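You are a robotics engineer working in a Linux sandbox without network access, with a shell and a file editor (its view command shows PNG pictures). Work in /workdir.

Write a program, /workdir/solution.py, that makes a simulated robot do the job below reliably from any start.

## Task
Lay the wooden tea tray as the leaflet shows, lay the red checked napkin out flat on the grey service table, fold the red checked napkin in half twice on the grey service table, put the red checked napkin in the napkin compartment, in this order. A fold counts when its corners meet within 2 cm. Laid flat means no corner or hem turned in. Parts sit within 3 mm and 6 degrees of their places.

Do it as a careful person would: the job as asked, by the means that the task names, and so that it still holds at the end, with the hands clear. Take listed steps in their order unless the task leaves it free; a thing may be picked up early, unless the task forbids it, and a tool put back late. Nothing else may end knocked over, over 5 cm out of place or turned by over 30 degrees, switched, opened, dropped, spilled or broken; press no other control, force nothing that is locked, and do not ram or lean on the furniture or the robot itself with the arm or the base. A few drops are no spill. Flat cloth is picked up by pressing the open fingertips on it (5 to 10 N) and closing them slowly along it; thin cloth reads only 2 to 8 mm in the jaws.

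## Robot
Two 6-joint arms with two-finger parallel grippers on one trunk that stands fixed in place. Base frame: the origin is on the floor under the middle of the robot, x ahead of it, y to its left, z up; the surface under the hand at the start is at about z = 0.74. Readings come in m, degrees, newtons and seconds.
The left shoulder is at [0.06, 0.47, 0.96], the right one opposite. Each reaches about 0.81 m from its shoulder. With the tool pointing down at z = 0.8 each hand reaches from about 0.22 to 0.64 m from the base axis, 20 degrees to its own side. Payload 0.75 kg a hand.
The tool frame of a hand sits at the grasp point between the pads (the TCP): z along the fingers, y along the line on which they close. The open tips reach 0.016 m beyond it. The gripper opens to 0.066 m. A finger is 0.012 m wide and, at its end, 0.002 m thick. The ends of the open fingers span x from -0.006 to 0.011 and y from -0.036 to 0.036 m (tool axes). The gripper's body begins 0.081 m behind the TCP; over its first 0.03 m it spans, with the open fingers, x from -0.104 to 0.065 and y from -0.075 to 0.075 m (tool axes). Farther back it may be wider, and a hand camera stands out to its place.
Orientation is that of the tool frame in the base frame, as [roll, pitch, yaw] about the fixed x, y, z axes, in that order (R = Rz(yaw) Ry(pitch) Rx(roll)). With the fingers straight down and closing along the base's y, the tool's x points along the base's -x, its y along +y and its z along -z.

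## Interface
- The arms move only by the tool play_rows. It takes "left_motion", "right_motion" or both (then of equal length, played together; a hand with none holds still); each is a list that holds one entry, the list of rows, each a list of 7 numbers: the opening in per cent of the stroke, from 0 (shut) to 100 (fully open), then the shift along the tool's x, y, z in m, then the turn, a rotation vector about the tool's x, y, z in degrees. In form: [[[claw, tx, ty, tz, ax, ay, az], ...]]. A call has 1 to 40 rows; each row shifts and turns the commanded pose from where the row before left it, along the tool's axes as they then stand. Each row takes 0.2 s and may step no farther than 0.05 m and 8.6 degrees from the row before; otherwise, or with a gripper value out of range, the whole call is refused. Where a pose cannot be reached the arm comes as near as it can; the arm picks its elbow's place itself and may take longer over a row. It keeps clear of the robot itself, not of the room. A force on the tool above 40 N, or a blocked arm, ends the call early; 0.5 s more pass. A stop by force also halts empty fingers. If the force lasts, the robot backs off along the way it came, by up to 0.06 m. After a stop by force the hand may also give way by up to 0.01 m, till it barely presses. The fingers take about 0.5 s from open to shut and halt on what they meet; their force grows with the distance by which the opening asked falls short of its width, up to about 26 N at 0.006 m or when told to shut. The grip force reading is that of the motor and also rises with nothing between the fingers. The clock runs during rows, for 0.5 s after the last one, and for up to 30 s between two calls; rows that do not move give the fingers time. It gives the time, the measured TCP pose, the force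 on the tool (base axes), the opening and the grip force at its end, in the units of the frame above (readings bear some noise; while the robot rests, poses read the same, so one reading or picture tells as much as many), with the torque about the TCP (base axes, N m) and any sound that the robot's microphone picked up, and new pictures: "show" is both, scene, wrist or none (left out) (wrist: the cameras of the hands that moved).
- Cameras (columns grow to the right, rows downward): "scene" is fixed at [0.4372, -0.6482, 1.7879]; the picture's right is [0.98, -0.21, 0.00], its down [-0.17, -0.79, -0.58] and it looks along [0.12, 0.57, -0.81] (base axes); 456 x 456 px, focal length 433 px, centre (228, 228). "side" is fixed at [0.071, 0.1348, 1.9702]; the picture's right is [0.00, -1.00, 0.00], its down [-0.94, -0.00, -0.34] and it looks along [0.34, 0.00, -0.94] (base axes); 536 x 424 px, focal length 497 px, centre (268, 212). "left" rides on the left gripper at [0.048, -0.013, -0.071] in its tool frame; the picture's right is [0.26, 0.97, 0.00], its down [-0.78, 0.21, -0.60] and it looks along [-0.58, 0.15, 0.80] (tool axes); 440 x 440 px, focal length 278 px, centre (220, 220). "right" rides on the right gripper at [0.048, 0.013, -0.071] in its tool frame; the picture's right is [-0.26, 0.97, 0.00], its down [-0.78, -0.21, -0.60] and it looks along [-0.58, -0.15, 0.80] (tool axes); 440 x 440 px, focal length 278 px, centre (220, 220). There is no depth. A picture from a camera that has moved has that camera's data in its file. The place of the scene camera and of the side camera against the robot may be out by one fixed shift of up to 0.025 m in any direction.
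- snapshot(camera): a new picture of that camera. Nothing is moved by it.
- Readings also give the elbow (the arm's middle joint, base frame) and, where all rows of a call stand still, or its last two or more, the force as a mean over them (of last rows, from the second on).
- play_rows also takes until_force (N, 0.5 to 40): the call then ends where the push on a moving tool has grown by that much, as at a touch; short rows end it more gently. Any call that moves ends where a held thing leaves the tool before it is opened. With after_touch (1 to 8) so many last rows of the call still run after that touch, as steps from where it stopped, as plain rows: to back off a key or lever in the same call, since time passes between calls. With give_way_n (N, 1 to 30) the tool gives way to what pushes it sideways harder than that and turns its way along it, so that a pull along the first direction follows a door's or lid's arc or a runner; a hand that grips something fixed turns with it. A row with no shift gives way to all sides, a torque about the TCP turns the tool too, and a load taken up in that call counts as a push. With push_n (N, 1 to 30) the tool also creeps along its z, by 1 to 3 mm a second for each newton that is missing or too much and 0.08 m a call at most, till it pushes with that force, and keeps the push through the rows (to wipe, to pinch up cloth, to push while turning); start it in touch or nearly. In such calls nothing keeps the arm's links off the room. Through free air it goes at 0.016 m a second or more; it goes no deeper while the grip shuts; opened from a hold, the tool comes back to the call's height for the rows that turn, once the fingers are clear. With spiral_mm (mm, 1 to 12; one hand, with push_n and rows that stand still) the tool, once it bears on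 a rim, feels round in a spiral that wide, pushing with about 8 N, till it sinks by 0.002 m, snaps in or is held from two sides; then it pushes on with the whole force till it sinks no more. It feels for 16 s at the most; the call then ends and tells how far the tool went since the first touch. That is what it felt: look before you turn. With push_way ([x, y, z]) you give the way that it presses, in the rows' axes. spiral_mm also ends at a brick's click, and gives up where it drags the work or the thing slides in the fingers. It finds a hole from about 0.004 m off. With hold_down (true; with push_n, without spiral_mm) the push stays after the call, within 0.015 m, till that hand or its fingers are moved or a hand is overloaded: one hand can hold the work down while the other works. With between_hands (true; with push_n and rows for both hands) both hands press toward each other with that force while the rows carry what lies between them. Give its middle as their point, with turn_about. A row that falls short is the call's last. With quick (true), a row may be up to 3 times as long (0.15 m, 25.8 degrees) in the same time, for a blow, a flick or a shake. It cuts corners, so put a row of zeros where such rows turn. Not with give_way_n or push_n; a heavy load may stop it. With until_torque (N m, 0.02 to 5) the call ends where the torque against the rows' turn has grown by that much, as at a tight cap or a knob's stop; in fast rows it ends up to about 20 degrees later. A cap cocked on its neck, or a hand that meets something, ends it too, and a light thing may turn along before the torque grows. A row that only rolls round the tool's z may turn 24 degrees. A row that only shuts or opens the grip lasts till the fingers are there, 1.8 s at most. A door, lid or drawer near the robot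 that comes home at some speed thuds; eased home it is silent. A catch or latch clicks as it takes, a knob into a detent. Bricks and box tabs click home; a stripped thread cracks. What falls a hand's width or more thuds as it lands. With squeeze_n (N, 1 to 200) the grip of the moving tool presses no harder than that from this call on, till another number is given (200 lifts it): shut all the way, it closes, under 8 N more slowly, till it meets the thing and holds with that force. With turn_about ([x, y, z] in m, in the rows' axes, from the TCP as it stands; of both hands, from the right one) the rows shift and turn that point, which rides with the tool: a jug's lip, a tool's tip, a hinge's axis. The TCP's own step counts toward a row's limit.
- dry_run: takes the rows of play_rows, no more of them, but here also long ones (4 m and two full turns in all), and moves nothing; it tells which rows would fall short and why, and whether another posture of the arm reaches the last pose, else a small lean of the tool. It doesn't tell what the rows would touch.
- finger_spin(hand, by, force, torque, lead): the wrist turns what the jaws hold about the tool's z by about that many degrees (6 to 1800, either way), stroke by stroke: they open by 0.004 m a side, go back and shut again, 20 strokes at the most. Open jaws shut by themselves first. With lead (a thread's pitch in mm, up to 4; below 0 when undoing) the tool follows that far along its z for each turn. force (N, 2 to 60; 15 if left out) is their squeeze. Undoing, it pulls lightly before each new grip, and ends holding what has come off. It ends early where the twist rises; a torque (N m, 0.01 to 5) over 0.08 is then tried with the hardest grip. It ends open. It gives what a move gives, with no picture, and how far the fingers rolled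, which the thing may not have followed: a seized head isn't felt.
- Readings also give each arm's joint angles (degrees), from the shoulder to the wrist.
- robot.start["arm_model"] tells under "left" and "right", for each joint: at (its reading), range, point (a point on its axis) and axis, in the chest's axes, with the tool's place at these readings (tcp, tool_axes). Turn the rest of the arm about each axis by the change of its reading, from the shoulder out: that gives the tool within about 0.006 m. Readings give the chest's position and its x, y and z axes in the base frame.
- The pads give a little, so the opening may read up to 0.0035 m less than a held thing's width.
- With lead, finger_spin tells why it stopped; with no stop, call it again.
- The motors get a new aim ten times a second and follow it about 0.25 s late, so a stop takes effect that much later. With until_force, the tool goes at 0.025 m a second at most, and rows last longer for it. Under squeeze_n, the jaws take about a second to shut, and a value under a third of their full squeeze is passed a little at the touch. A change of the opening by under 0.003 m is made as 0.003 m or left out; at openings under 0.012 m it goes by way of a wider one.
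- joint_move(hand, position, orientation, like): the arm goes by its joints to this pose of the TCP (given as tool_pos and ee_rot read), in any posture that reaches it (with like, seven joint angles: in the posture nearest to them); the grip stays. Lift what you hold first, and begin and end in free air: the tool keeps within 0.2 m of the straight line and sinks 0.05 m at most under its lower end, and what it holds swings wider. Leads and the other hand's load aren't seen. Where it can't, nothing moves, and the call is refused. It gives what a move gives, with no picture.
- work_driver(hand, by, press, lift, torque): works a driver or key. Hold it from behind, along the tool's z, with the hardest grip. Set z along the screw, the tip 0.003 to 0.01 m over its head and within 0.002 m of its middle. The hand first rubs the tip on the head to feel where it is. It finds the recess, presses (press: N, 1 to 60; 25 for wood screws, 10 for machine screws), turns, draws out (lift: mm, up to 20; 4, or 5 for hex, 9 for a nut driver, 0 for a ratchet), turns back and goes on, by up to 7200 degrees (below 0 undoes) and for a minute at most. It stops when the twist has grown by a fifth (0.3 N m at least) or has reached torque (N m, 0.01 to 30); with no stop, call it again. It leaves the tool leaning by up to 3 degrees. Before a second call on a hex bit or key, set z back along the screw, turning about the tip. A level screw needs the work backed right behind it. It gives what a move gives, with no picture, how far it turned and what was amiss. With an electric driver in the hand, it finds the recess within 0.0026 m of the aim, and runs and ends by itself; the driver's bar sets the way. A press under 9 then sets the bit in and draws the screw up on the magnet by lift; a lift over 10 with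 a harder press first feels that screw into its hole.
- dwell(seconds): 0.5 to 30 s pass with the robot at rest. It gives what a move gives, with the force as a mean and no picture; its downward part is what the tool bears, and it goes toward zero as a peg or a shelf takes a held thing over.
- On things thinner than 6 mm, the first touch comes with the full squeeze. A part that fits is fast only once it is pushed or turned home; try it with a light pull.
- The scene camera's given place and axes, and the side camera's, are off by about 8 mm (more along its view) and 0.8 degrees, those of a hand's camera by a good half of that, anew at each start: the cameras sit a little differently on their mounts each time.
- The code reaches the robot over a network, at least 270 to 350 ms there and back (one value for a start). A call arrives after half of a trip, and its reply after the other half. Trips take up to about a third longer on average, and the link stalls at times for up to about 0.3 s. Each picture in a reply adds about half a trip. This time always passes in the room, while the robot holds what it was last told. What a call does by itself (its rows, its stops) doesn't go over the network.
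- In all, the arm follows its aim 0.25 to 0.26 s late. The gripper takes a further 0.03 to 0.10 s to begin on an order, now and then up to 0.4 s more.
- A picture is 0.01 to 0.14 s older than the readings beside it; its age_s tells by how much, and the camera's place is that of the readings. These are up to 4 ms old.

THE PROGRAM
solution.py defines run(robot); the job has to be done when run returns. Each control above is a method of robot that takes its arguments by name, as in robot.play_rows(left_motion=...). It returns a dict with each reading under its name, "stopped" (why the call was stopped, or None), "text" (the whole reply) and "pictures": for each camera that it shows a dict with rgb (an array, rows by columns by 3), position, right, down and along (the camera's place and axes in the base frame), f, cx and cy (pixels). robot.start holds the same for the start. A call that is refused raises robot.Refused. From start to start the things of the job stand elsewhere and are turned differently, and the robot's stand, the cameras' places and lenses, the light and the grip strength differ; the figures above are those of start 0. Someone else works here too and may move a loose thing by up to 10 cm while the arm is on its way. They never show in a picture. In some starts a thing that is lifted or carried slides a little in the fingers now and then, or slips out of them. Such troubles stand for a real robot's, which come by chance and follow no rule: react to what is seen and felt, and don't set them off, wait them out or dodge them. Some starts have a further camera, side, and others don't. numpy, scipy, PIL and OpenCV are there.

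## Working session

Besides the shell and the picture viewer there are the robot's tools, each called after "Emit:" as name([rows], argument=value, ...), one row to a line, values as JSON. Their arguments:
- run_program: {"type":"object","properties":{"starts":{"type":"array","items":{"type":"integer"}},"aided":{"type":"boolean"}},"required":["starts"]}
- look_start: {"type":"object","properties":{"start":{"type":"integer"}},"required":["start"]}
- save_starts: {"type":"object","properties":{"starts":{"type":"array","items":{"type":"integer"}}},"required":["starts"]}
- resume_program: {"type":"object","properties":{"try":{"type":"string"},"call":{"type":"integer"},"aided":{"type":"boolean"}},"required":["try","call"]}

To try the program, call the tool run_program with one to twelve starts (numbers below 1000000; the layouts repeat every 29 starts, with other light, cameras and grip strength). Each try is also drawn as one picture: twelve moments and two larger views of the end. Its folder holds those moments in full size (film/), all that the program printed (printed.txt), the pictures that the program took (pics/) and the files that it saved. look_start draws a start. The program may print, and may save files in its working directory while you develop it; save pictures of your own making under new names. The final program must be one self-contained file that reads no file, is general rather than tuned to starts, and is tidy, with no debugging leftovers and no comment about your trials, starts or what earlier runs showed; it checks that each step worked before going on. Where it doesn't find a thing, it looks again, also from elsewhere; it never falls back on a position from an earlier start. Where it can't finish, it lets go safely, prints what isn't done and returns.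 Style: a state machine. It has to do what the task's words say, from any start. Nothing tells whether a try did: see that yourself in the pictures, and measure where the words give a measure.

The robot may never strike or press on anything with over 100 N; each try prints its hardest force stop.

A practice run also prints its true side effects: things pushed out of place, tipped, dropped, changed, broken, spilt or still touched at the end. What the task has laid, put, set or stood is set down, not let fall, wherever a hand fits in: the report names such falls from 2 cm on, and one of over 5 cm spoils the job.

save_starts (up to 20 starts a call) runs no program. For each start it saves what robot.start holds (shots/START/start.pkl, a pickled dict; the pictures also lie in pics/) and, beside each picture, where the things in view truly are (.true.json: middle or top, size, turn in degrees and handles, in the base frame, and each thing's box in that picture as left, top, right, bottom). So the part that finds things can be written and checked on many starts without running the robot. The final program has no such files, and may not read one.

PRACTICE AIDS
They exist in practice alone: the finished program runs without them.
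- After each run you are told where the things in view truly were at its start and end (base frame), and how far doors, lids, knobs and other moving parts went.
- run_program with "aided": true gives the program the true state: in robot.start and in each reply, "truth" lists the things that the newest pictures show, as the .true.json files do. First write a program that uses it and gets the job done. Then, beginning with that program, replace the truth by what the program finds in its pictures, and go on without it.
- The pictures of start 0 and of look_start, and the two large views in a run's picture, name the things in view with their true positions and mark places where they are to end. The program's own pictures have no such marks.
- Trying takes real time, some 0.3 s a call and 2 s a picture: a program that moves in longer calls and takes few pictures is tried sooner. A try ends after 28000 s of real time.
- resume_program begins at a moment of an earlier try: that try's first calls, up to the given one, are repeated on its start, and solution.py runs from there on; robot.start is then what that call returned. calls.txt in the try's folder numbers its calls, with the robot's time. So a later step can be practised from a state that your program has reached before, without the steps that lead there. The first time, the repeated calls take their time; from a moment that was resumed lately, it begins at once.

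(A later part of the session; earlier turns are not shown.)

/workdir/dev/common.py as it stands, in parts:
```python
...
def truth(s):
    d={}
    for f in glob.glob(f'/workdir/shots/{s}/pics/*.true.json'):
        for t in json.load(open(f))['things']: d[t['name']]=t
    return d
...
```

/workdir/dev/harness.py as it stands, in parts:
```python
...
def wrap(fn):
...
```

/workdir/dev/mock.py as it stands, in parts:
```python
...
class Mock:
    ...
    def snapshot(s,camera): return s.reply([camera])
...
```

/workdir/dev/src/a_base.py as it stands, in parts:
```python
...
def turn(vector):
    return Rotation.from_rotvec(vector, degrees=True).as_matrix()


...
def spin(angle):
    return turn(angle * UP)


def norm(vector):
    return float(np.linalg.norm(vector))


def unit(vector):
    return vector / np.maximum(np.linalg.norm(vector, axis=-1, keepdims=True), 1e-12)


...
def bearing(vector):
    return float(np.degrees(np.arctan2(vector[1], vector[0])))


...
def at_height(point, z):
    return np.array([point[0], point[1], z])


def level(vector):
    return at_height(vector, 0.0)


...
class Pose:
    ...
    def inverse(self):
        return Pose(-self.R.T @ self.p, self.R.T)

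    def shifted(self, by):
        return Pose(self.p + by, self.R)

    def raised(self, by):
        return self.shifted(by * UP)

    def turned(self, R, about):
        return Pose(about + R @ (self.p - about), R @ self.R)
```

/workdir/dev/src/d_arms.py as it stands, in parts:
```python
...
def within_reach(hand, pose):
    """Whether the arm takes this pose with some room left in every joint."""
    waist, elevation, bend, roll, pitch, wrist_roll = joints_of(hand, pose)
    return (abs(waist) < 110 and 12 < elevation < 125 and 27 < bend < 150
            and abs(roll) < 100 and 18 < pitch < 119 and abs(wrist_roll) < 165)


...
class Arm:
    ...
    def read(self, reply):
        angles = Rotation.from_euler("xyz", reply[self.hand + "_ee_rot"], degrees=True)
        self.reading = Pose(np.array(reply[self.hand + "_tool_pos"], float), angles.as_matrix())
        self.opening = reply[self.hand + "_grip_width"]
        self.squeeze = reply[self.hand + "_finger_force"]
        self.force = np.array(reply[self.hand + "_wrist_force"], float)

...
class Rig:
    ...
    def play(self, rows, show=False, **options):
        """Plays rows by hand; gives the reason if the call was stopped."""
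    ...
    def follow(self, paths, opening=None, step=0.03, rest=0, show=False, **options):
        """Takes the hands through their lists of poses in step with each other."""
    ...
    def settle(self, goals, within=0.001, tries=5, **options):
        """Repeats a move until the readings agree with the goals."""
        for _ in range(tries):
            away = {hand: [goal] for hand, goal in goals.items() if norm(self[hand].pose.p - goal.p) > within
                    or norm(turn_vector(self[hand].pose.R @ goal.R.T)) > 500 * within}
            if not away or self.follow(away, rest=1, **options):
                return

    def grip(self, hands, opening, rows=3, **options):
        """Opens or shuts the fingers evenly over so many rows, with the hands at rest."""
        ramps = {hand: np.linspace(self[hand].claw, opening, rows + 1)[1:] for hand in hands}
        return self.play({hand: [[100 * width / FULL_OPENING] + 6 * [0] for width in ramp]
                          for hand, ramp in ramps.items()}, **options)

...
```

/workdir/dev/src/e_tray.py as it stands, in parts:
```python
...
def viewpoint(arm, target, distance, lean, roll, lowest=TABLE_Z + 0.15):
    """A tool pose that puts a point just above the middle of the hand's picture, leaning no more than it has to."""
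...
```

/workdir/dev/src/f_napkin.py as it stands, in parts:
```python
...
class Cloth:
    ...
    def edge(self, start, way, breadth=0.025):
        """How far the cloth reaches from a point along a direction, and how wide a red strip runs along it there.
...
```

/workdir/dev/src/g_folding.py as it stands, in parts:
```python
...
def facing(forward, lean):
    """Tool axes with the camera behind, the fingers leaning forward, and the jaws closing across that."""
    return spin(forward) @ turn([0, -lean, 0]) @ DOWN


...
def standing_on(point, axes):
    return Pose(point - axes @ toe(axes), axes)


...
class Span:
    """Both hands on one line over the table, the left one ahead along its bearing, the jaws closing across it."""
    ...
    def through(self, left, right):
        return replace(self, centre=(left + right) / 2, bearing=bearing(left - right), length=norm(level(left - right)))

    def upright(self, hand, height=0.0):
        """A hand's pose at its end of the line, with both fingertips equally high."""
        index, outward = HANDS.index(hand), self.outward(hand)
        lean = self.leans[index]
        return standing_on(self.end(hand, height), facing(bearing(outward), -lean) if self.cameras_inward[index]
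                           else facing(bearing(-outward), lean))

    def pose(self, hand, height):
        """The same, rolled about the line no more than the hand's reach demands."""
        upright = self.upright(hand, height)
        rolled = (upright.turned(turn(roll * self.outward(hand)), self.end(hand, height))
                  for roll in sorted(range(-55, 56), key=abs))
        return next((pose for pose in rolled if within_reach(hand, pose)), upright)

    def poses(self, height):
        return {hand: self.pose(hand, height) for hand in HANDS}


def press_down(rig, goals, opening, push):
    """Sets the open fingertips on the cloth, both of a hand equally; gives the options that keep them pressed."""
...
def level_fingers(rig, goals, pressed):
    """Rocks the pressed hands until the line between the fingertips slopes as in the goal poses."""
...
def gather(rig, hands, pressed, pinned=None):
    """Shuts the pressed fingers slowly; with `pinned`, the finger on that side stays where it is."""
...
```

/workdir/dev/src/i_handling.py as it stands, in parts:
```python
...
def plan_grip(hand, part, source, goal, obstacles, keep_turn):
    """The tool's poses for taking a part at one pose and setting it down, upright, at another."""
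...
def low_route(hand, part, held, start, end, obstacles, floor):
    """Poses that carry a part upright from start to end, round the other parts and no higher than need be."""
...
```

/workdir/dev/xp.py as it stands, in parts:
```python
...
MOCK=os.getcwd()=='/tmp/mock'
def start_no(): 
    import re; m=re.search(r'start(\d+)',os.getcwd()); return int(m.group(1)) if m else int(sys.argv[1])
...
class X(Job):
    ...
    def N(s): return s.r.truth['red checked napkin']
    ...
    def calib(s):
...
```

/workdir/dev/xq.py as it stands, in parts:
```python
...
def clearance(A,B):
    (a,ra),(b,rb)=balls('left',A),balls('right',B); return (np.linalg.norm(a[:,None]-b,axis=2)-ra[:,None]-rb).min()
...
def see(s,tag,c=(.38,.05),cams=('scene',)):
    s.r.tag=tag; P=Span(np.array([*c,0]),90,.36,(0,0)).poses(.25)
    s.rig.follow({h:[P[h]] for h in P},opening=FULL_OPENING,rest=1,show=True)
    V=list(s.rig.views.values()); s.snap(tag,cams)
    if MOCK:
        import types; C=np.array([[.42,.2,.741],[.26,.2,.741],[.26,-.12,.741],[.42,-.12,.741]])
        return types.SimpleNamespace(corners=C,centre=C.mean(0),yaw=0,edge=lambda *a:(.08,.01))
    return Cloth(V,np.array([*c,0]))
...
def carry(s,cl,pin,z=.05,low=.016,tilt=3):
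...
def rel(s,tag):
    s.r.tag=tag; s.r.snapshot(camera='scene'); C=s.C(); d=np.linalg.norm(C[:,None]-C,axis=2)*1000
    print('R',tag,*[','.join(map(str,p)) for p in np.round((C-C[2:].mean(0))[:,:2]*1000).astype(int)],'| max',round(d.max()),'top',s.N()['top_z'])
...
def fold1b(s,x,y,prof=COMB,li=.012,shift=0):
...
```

```bash
cd /workdir/runs; cat 014_start15/solution.py | cut -c1-260; for d in 014_start*; do echo "-- $d"; grep -i "pinch\|grab\|Trouble" $d/out.txt | cut -c1-160 | head -3; done; python3 - <<'EOF'
import sys; sys.path.insert(0,'/workdir/dev')
from common import *
for k in range(29):
    T=truth(k); t=T.get('tea tray leaflet'); tr=T.get('wooden tea tray')
    if t: print(k,t['centre'],t['yaw'],'front-tray %.3f'%(t['centre'][0]-.0965-tr['centre'][0]),'left end %.2f'%(t['centre'][1]+.21))
EOF
```

```text
import sys; sys.path.insert(0,'/workdir/dev')
from harness import wrap as hwrap
from xq import *
def main(robot):
    s=X(robot); s.calib(); rig=s.rig; k=start_no()
    li,far,pin={8:(8,4,22),9:(8,10,15),15:(8,20,30),17:(15,4,15),21:(8,10,22),25:(8,20,22),37:(8,4,30),38:(15,10,30),44:(15,20,15),46:(15,4,22),50:(15,10,15),54:(15,20,30)}[k]
    print('left inset, far inset, pin',li,far,pin)
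    cl=see(s,'start',(.42,.05),()); C=cl.corners[np.argsort(cl.corners@heading(cl.yaw+90))]
    span=Span(None,0,0,(8,8)).through(C[2:].mean(0),C[:2].mean(0)); span.length-=.03
    s.r.tag='pinch'; E=edges(s,span,.045); span=span.through(E['left'][0]-li/1000*span.outward('left'),E['right'][0]-.012*span.outward('right'))
    span=grab(s,span,.045)
    if not span: print('no pinch'); return
    end=replace(span,centre=np.array([max(.41,s.tray.p[0]-.208+.19),max(.04,s.tray.p[1]+.123+.18),0]),bearing=92,leans=(10,20)); way=heading(2)
    rig.follow({h:[replace(span,leans=(12,18)).pose(h,.17)] for h in HANDS},step=.02); report(s,'F1 hang')
    P=lay2(s,end,way); report(s,'F1 base')
    relift(s,end,way); end.length+=.008; P=lay2(s,end,way); report(s,'F1 tension')
    release(s,P,way); cl=see(s,'F1 done',(.38,.06),()); rel(s,'F1 done')
    C=cl.corners[np.argsort(cl.corners@heading(cl.yaw))]; L,R=C[:2][np.argsort(-C[:2,1])]; u=heading(bearing(L-R)-90)
    m=(L+R)/2; f=m+u*((C[2:].mean(0)-m)@u)
    span=Span(None,0,0,(8,33),(True,False)).through(f-.008*u,m+.004*u)
    a=next((a for a in(8,6,4,2) if within_reach('left',replace(span,leans=(a,0)).upright('left'))),0); span.leans=(a,41-a)
    s.r.tag='pinch2'; E=edges(s,span,.055); print('F2 axis %.1f lean %d strip %.0f'%(span.bearing,a,E['right'][1]*1000))
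    span=span.through(E['left'][0]-far/1000*u,E['right'][0]+np.clip(E['right'][1]-.002,.007,.012)*u)
    span=grab(s,span,.055)
    if not span: print('no pinch2'); return
    rig.follow({h:[span.pose(h,.17)] for h in HANDS},step=.02); report(s,'F2 hang')
    cx=s.tray(COMPARTMENT)[0]+.01; at=lambda x,y,b,more=0:replace(span,centre=np.array([x,y,0]),bearing=b,length=span.length+more)
    MID=((.22,.152),(.17,.125),(.12,.075),(.035,.07),(0,.012)); SHORT=((.16,.152),(.115,.125),(.068,.085),(.02,.035),(0,.012))
    X0=np.array([1.,0,0]); Y0=np.array([0,1.,0]); cyc=[('base',at(cx,-.03,0),-Y0,BASE,0),('mid',at(cx,-.03,0),-Y0,MID,0),('roll',at(cx-.01,.07,0),-Y0,SHORT,35),
      ('out',at(.48,.03,90),X0,BASE,15),('in',at(.31,.03,90),-X0,BASE,0),('tension',at(cx,-.03,0,.008),-Y0,BASE,0)]
    for name,end,way,prof,roll in cyc:
        P=lay2(s,end,way,prof,roll); report(s,'F2 '+name)
        if name!='tension': relift(s,end,way)
    release(s,P,way); cl=see(s,'F2 done',(cx,.04),()); rel(s,'F2 done')
    carry(s,cl,pin/1000); print('done')
run=hwrap(main)
-- 014_start15
-- 014_start17
-- 014_start21
no pinch2
-- 014_start25
-- 014_start37
no pinch2
-- 014_start38
-- 014_start44
-- 014_start46
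-- 014_start50
-- 014_start54
-- 014_start8
no pinch2
-- 014_start9
2 [0.705, -0.183, 0.873] -98.0 front-tray 0.220 left end 0.03
4 [0.714, -0.095, 0.873] -101.0 front-tray 0.229 left end 0.11
5 [0.743, -0.151, 0.873] -94.0 front-tray 0.208 left end 0.06
11 [0.698, -0.271, 0.873] -88.0 front-tray 0.213 left end -0.06
14 [0.756, -0.062, 0.873] -95.0 front-tray 0.221 left end 0.15
16 [0.72, -0.075, 0.873] -87.0 front-tray 0.235 left end 0.14
22 [0.741, -0.134, 0.873] -87.0 front-tray 0.206 left end 0.08
23 [0.743, -0.15, 0.873] -90.0 front-tray 0.258 left end 0.06
24 [0.697, -0.17, 0.873] -91.0 front-tray 0.212 left end 0.04
```

```bash
cd /workdir/dev; cat > xt.py <<'EOF'
"""tea set with truth, and the flip"""
from xq import *
NAMES={POT:'small steel teapot',INFUSER:'tea infuser',LID:'teapot lid',CUP:'clay cup'}
SURVEY=[([.36,.28],.34,0),([.40,.50],.34,0),([.62,.30],.34,0),([.62,.48],.34,0)]
def tpose(s,p):
    t=s.r.truth[NAMES[p]]; return Pose(np.array([*t['centre'][:2],t['foot_top_z'][0]]),spin(t['yaw']))
def transit(s,h,P,**kw):
    a=s.rig[h].pose; up=lambda Q:Q.raised(max(.885-Q.p[2],0)); return s.rig.go(h,up(a),up(P),P,**kw)
def tell(s,p,tag,goal):
    t=s.r.truth[NAMES[p]]; P=tpose(s,p); print('  ',tag,np.round((P.p-goal.p)*1000,1),'yaw %.0f'%wrap(t['yaw']-bearing(goal.R[:,0])),'tilt',t['tilt'],'fresh' if NAMES[p] in s.r.fresh else 'stale')
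def err(s,h,G): return np.round((s.rig[h].pose(TIP)-G(TIP))*1000,1)
def move(s,h,p,goal,keep,W,above=0):
    rig=s.rig; arm=rig[h]; T=lambda t:setattr(s.r,'tag',f'{h} {p.name} {t}')
    for k in range(4):
        src=tpose(s,p); T('far'); transit(s,h,viewpoint(arm,src([0,0,p.height]),.21,0,0),opening=FULL_OPENING,rest=1,show=True)
        src=tpose(s,p); take,put=plan_grip(h,p,src,goal,W,keep)
        T('near'); transit(s,h,Pose(src([0,0,p.height])-take.R@(TIP+[0,0,.035]),take.R),rest=1,show=True)
        if norm(tpose(s,p).p-src.p)<.004: break
        print('   MOVED',k,np.round((tpose(s,p).p-src.p)*1000))
    T('down'); top=p.height-p.grip_height+.008
    rig.go(h,take.raised(top+.008),opening=p.opening,step=.015); rig.settle({h:take.raised(top)},.001,3); st=rig.go(h,take,step=.008,rest=1,show=True); e0=err(s,h,take)
    rig.settle({h:take},.001,2); e1=err(s,h,take); 
    T('grip'); rig.grip([h],max(p.width+.002,.0125),2); rig.grip([h],0,1,show=True); held=arm.pose.inverse()@src
    print(h,p.name,'lean %.0f'%np.degrees(np.arccos(-take.R[2,2])),'down',e0,e1,'shut',err(s,h,take),'w',arm.opening,arm.squeeze,st or ''); tell(s,p,'gripped',src)
    T('lift'); P=arm.pose; st=rig.go(h,take.raised(.015),step=.008,rest=1,show=True); tell(s,p,'lifted w%.4f'%arm.opening,arm.pose@held)
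    want=(put@take.inverse()@src); want=Pose(goal.p,goal.R if keep else want.R); put=want@held.inverse()
    def floor(f):
        d=np.abs(s.tray.inverse()(f)[:2])-TRAY_HALF; return .04 if d.max()<p.radius+.012 else .015
    route=low_route(h,p,held,take,put,W,floor); T('carry'); st=rig.go(h,*route,put.raised(max(route[-1].p[2]-put.p[2],0)),step=.025,rest=1,show=True)
    if st: print('   STOP',st[:100])
    tell(s,p,'carried w%.4f'%arm.opening,arm.pose@held)
    T('set'); es=[]
    if p is INFUSER and h=='right': rig.settle({h:put.raised(.062)},.001,3); es.append(err(s,h,put))
    hover=put.raised(above+(.012 if p is LID and h=='right' else .005)); rig.go(h,hover,step=.012,rest=1); es.append(err(s,h,put))
    for k in range(4 if h=='right' else 0):
        if norm(level(arm.pose(TIP)-hover(TIP)))<.0005: break
        rig.go(h,hover,rest=1); es.append(err(s,h,put))
    st=rig.go(h,put.raised(above-.002),step=.004,rest=1,show=True); es.append(err(s,h,put)); print('   set',*es,'F',arm.force,st or ''); tell(s,p,'set',want)
    T('open'); rig.grip([h],min(p.width+.014,FULL_OPENING),2); rig.go(h,arm.pose.raised(top+.006),step=.01,rest=0)
    T('after'); rig.go(h,Pose(want([0,0,p.height])-put.R@(TIP+[0,0,.045]),put.R),opening=FULL_OPENING,rest=1,show=True); tell(s,p,'AFTER',want)
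def tea(s):
    rig=s.rig; s.r.tag='survey parts'
    for c,d,roll in SURVEY: transit(s,'left',viewpoint(rig['left'],np.array([*c,.77]),d,0,roll),opening=FULL_OPENING,rest=1,show=True)
    tray=Pose(at_height(s.r.truth['wooden tea tray']['centre'],TABLE_Z)) if 'wooden tea tray' in s.r.truth else s.tray
    for p in PARTS:
        W={q:tpose(s,q) for q in PARTS if q is not p and not(q is not POT and PARTS.index(q)<PARTS.index(p))}
        move(s,'left',p,Pose(np.array([s.tray.p[0]-.08,.03,.741])),False,W); transit(s,'left',PARKED['left'])
        goal=s.tray@Pose(p.place,spin(-90))
        if p in(INFUSER,LID): goal=Pose(tpose(s,POT).p+(p.place-POT.place),goal.R)
        move(s,'right',p,goal,p is POT,W,.013 if p is INFUSER else 0)
        s.r.tag=f'check {p.name}'; transit(s,'right',viewpoint(rig['right'],goal([0,0,p.height/2]),.2,0,0),rest=1,show=True)
        if p is not CUP: transit(s,'right',PARKED['right'])
    transit(s,'right',PARKED['right'])
def two_layers(s,edge,n,w=.06,nudge=.015,inset=.006,push=10,lean=10,drop=.002):
    """edge: point on the lower layer's edge; n: inward"""
    rig=s.rig; h='right'; R=facing(bearing(n)-90,lean); ax=np.cross(UP,n)
    inner=at_height(edge+(inset+w)*n,TABLE_Z+.001); flat=standing_on(inner-w/2*n,R); A=flat.turned(turn(3*ax),inner); G=flat.turned(turn(-np.degrees(drop/w)*ax),inner)
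    transit(s,h,A.raised(.04).shifted(-nudge*n),opening=w,rest=1,show=True); pressed=press_down(rig,{h:A.shifted(-nudge*n)},w,3); log=[]
    off=lambda:(rig[h].pose(toe(R))-flat(toe(R)))@n
    log.append(off())
    for k in range(2):
        if off()<-.003: rig.go(h,rig[h].pose.shifted((-off()-.001)*n),step=.005,rest=1,**pressed); log.append(off())
    s.r.snapshot(camera=h); C=s.C(); E=(C[1]-C[2])@n
    P=rig[h].pose; pressed['push_n']=push
    rig.go(h,P.turned(G.R@P.R.T,P(toe(R))+w/2*n),rest=1,**pressed); log.append(off()); level_fingers(rig,{h:G},pressed); log.append(off())
    d=rig[h].pose.R.T@n; ws=np.linspace(w,w-nudge,5)
    rig.play({h:[[100*b/FULL_OPENING,*(-d*(a-b)/2),0,0,0] for a,b in zip(ws,ws[1:])]},show=True,**pressed); log.append(off()+nudge/2); C=s.C(); E2=(C[1]-C[2])@n
    gather(rig,[h],pressed,n); p1=rig[h].pose(toe(R)); w1=rig[h].opening
    rig.go(h,standing_on(at_height(p1,TABLE_Z+.025),R),opening=0,step=.01,rest=1,show=True); C=s.C()
    print('  two',np.round(np.array(log)*1000,1),'E %.0f %.0f'%(E*1000,E2*1000),'w %.1f %.1f'%(w1*1000,rig[h].opening*1000),'z',np.round((C[[1,2],2]-.74)*1000),'in',round((p1-edge)@n*1000))
    return p1,C[[1,2],2].min()>.753
def corners(s,tag,cam='scene'):
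    s.r.tag=tag; s.r.snapshot(camera=cam); C=s.C(); d=np.linalg.norm(C[:,None]-C,axis=2)*1000; B=s.rig['right'].pose(TIP)
    print('C',tag,'c3',np.round(C[3,:2],3),*[','.join(map(str,p)) for p in np.round((C-C[3])[:3]*1000).astype(int)],'| max',round(d.max()),'top',s.N()['top_z'],'hand',np.round((B-C[3])*1000),'w',*[round(s.rig[h].opening*1e4) for h in HANDS])
def flip(s,short=.035,far=.014,jaws='y',**kw):
    rig=s.rig; s.r.tag='F1 done'; cl=see(s,'F1 done',(.36,.17),('scene',)); transit(s,'left',PARKED['left']); rel(s,'F1 done')
    for k in range(3):
        C=s.C(); C[:,2]=TABLE_Z
        if MOCK: C=np.array([[.27,.36,.74],[.27,.05,.74],[.27,.045,.74],[.27,.36,.74]])
        n=unit(C[[0,3]].mean(0)-C[[1,2]].mean(0)); e=np.cross(n,UP); s.r.tag='pair'
        base=C[2]+e*(max(0,(C[1]-C[2])@e)+.011); p1,ok=two_layers(s,base,n,**kw)
        if ok or MOCK: break
        back=standing_on(at_height(p1-.012*n,TABLE_Z+.008),rig['right'].pose.R); rig.go('right',back,step=.015); rig.grip(['right'],.035,1)
        rig.go('right',back.shifted(-.015*n).raised(.012),back.shifted(-.02*n).raised(.10),step=.02,show=True)
    else: return
    inward=(p1-base)@n; f=bearing(e)
    depth=cl.edge(p1-.01*n+.03*e,e,.012)[0]+.03 if not MOCK else .15
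    span=Span(None,0,0,(8,33),(True,False)).through(at_height(p1+(depth-far)*e-(inward-.03)*n,TABLE_Z),at_height(p1,TABLE_Z))
    a=next((a for a in(8,6,4,2) if within_reach('left',replace(span,leans=(a,0)).upright('left'))),0); span.leans=(a,41-a)
    R1=facing(f,41-a); rig.go('right',standing_on(at_height(p1,TABLE_Z+.008),R1),step=.01)
    G=standing_on(span.end('left'),facing(f,-a)); print('  M lean',a,'len',round(span.length*1000),'clear',round(1000*clearance(G,rig['right'].pose)),'reach',within_reach('left',G),within_reach('right',rig['right'].pose))
    s.r.tag='M'; transit(s,'left',G.raised(.08).shifted(.02*e),opening=.045); rig.go('left',G.raised(.04),rest=1,show=True)
    pressed=press_down(rig,{'left':G},.045,7); gather(rig,['left'],pressed); pm=rig['left'].pose(toe(G.R))
    span=span.through(at_height(pm,TABLE_Z),at_height(rig['right'].pose(toe(R1)),TABLE_Z)); span.centre[2]=0
    s.r.tag='up'; rig.follow({h:[span.pose(h,.03)] for h in HANDS},opening=0,step=.008,rest=1,show=True); print('  held',[rig[h].opening for h in HANDS])
    X=span.centre[0]; at=lambda y,b=None:replace(span,centre=np.array([X,y,0]),bearing=span.bearing-f)
    s.r.tag='drag'; st=rig.follow({h:[at(y).pose(h,z) for y,z in((.03,.07),(-.04,.12),(-.085,.15))] for h in HANDS},step=.02,rest=1,show=True); corners(s,'drag')
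    C=s.C(); L=C[[0,3]].mean(0); X+=(L[0]-at_height(base,0)[0])*.5; ye=L[1]-short-(inward-.05) if not MOCK else .1; K=[at(ye-d).poses(z) for d,z in((.135,.135),(.075,.11),(.035,.065),(.01,.025),(0,.01))]
    print('  clear',[round(1000*clearance(k['left'],k['right'])) for k in K],'reach',[all(within_reach(h,k[h]) for h in HANDS) for k in K],'ye %.3f'%ye,st or '')
    s.r.tag='flip'; st=rig.follow({h:[k[h] for k in K] for h in HANDS},step=.015,rest=1,show=True); corners(s,'low')
    s.r.tag='open'; rig.grip(HANDS,.03,2,show=True); corners(s,'open')
    rig.follow({h:[K[-1][h].shifted(a*np.array([0,1,0])+u*UP) for a,u in((.02,.004),(.04,.008),(.05,.03),(.03,.13))] for h in HANDS},step=.012)
    cl=see(s,'F2 done',(X+.01,.04),()); corners(s,'F2 done'); return cl
EOF
cat > ../solution.py <<'EOF'
import sys; sys.path.insert(0,'/workdir/dev')
from harness import wrap as hwrap
from xt import *
def main(robot):
    s=X(robot); s.calib(); rig=s.rig; k=start_no()
    tea(s)
    fold1b(s,max(.42,s.tray.p[0]-.208+.175),.205 if s.tray.p[0]<.46 else .235)
    cl=flip(s,nudge=(.012,.016)[k%2],w=(.055,.06)[k%2],inset=(.005,.007)[k//2%2],push=(10,13)[k//4%2])
    if cl: carry(s,cl,.018)
    print('done')
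run=hwrap(main)
EOF
python3 mock.py 9; tail -42 /tmp/mock/out.txt | cut -c1-220
```

```text
Traceback (most recent call last):
  File "/workdir/dev/harness.py", line 27, in run
    try: fn(r)
         ~~^^^
  File "/workdir/solution.py", line 6, in main
    tea(s)
    ~~~^^^
  File "/workdir/dev/xt.py", line 50, in tea
    move(s,'right',p,goal,p is POT,W,.013 if p is INFUSER else 0)
    ~~~~^^^^^^^^^^^^^^^^^^^^^^^^^^^^^^^^^^^^^^^^^^^^^^^^^^^^^^^^^
  File "/workdir/dev/xt.py", line 15, in move
    src=tpose(s,p); T('far'); transit(s,h,viewpoint(arm,src([0,0,p.height]),.21,0,0),opening=FULL_OPENING,rest=1,show=True)
                              ~~~~~~~^^^^^^^^^^^^^^^^^^^^^^^^^^^^^^^^^^^^^^^^^^^^^^^^^^^^^^^^^^^^^^^^^^^^^^^^^^^^^^^^^^^^^^
  File "/workdir/dev/xt.py", line 8, in transit
    a=s.rig[h].pose; up=lambda Q:Q.raised(max(.885-Q.p[2],0)); return s.rig.go(h,up(a),up(P),P,**kw)
                                                                                       ~~^^^
  File "/workdir/dev/xt.py", line 8, in <lambda>
    a=s.rig[h].pose; up=lambda Q:Q.raised(max(.885-Q.p[2],0)); return s.rig.go(h,up(a),up(P),P,**kw)
                                 ^^^^^^^^
AttributeError: 'NoneType' object has no attribute 'raised'
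AttributeError: 'NoneType' object has no attribute 'raised' | real 0
calls 23 time 47.599999999999994
left teapot lean 0 down [ 3.9 -2.4 12.9] [ 4.  -2.3 12.8] shut [ 4.  -2.3 12.8] w 0.002 0.0 
   gripped [0. 0. 0.] yaw 0 tilt 0 fresh
   lifted w0.0020 [ 8.9 -5.5  6.9] yaw 0 tilt 0 fresh
   carried w0.0020 [175.  509.5 -28.4] yaw 60 tilt 0 fresh
   set [ -0.6   4.  -10. ] [ 0.3 -3.9 13.5] F [0.7 0.2 0.2] 
   set [176.2 504.   -1. ] yaw 60 tilt 0 fresh
   AFTER [176.2 504.   -1. ] yaw 60 tilt 0 fresh
Traceback (most recent call last):
  File "/workdir/dev/harness.py", line 27, in run
    try: fn(r)
         ~~^^^
  File "/workdir/solution.py", line 6, in main
    tea(s)
    ~~~^^^
  File "/workdir/dev/xt.py", line 50, in tea
    move(s,'right',p,goal,p is POT,W,.013 if p is INFUSER else 0)
    ~~~~^^^^^^^^^^^^^^^^^^^^^^^^^^^^^^^^^^^^^^^^^^^^^^^^^^^^^^^^^
  File "/workdir/dev/xt.py", line 15, in move
    src=tpose(s,p); T('far'); transit(s,h,viewpoint(arm,src([0,0,p.height]),.21,0,0),opening=FULL_OPENING,rest=1,show=True)
                              ~~~~~~~^^^^^^^^^^^^^^^^^^^^^^^^^^^^^^^^^^^^^^^^^^^^^^^^^^^^^^^^^^^^^^^^^^^^^^^^^^^^^^^^^^^^^^
  File "/workdir/dev/xt.py", line 8, in transit
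    a=s.rig[h].pose; up=lambda Q:Q.raised(max(.885-Q.p[2],0)); return s.rig.go(h,up(a),up(P),P,**kw)
                                                                                       ~~^^^
  File "/workdir/dev/xt.py", line 8, in <lambda>
    a=s.rig[h].pose; up=lambda Q:Q.raised(max(.885-Q.p[2],0)); return s.rig.go(h,up(a),up(P),P,**kw)
                                 ^^^^^^^^
AttributeError: 'NoneType' object has no attribute 'raised'
```

```bash
cd /workdir/dev; python3 - <<'EOF'
s=open('xt.py').read()
s=s.replace("tell(s,p,'AFTER',want)\n","tell(s,p,'AFTER',want)\n    if MOCK: MOVED[p]=want\n")
s=s.replace("def tpose(s,p):\n","MOVED={}\ndef tpose(s,p):\n    if p in MOVED: return MOVED[p]\n")
open('xt.py','w').write(s)
EOF
python3 mock.py 9; tail -22 /tmp/mock/out.txt | cut -c1-220; for k in 3 4 18 24 12 27 11 2 20 5 14; do python3 mock.py $k 2>&1 | tail -2 | tr '\n' ' '; echo; done
```

```text
done | real 4
calls 236 time 471.5999999999993
   set [-1.7 -1.8  1.8] [ 2.3  2.5 10.7] [-2.4 -2.5 -0.7] [ 6.1  4.7 25.5] [ -6.7  -4.9 -15. ] [ 7.4  5.5 18.6] F [ 0.1  0.5 -0.4] 
   set [-183.2  210.    -7. ] yaw 60 tilt 0 fresh
   AFTER [-183.2  210.    -7. ] yaw 60 tilt 0 fresh
start [[0.236, 0.186], [0.317, -0.126], [0.631, -0.052], [0.55, 0.261]] top 0.742 open 1.0 d [322, 323, 323, 323, 461, 452]
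R F1 low sep 288 w 20 20 | 124,188 -187,105 -111,-208 201,-126 | max (323, 323)
F1 done [[0.236, 0.186], [0.317, -0.126], [0.631, -0.052], [0.55, 0.261]] top 0.742 open 1.0 d [322, 323, 323, 323, 461, 452]
R F1 done -355,81 -274,-230 40,-156 -40,156 | max 461 top 0.742
  two [-18.1   0.9   4.6   4.5   4.6] E -74 -74 w 2.0 2.0 z [1. 1.] in 51
  M lean 8 len 138 clear 54 reach True True
  held [0.002, 0.002]
C drag c3 [0.55  0.261] -314,-75,0 -233,-387,0 81,-313,0 | max 461 top 0.742 hand [-262. -341.  158.] w 20 20
  clear [78, 55, 46, 45, 46] reach [True, True, True, True, True] ye 0.100 
C low c3 [0.55  0.261] -314,-75,0 -233,-387,0 81,-313,0 | max 461 top 0.742 hand [-209. -151.   21.] w 20 20
C open c3 [0.55  0.261] -314,-75,0 -233,-387,0 81,-313,0 | max 461 top 0.742 hand [-209. -151.   21.] w 300 300
F2 done [[0.236, 0.186], [0.317, -0.126], [0.631, -0.052], [0.55, 0.261]] top 0.742 open 1.0 d [322, 323, 323, 323, 461, 452]
C F2 done c3 [0.55  0.261] -314,-75,0 -233,-387,0 81,-313,0 | max 461 top 0.742 hand [-139. -401.  244.] w 660 660
  down r z-2.5 r3.1 w45.0 f0 F-0 | 
  press r z-2.5 r3.1 w45.0 f0 F-0 | 
  shut r z-2.2 r3.1 w2.0 f0 F-0 | 
  lifted r z43.4 r1.6 w2.0 f0 F-0 | 
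R C done -355,81 -274,-230 40,-156 -40,156 | max 461 top 0.742
done
done | real 7 calls 255 time 533.999999999999 
done | real 7 calls 249 time 518.1999999999991 
done | real 6 calls 252 time 521.5999999999993 
done | real 6 calls 253 time 520.5999999999991 
done | real 6 calls 250 time 523.1999999999992 
done | real 6 calls 253 time 522.7999999999993 
done | real 6 calls 247 time 519.9999999999991 
done | real 6 calls 249 time 516.3999999999991 
done | real 7 calls 243 time 506.1999999999991 
done | real 7 calls 253 time 522.9999999999992 
done | real 6 calls 237 time 494.3999999999993 
```

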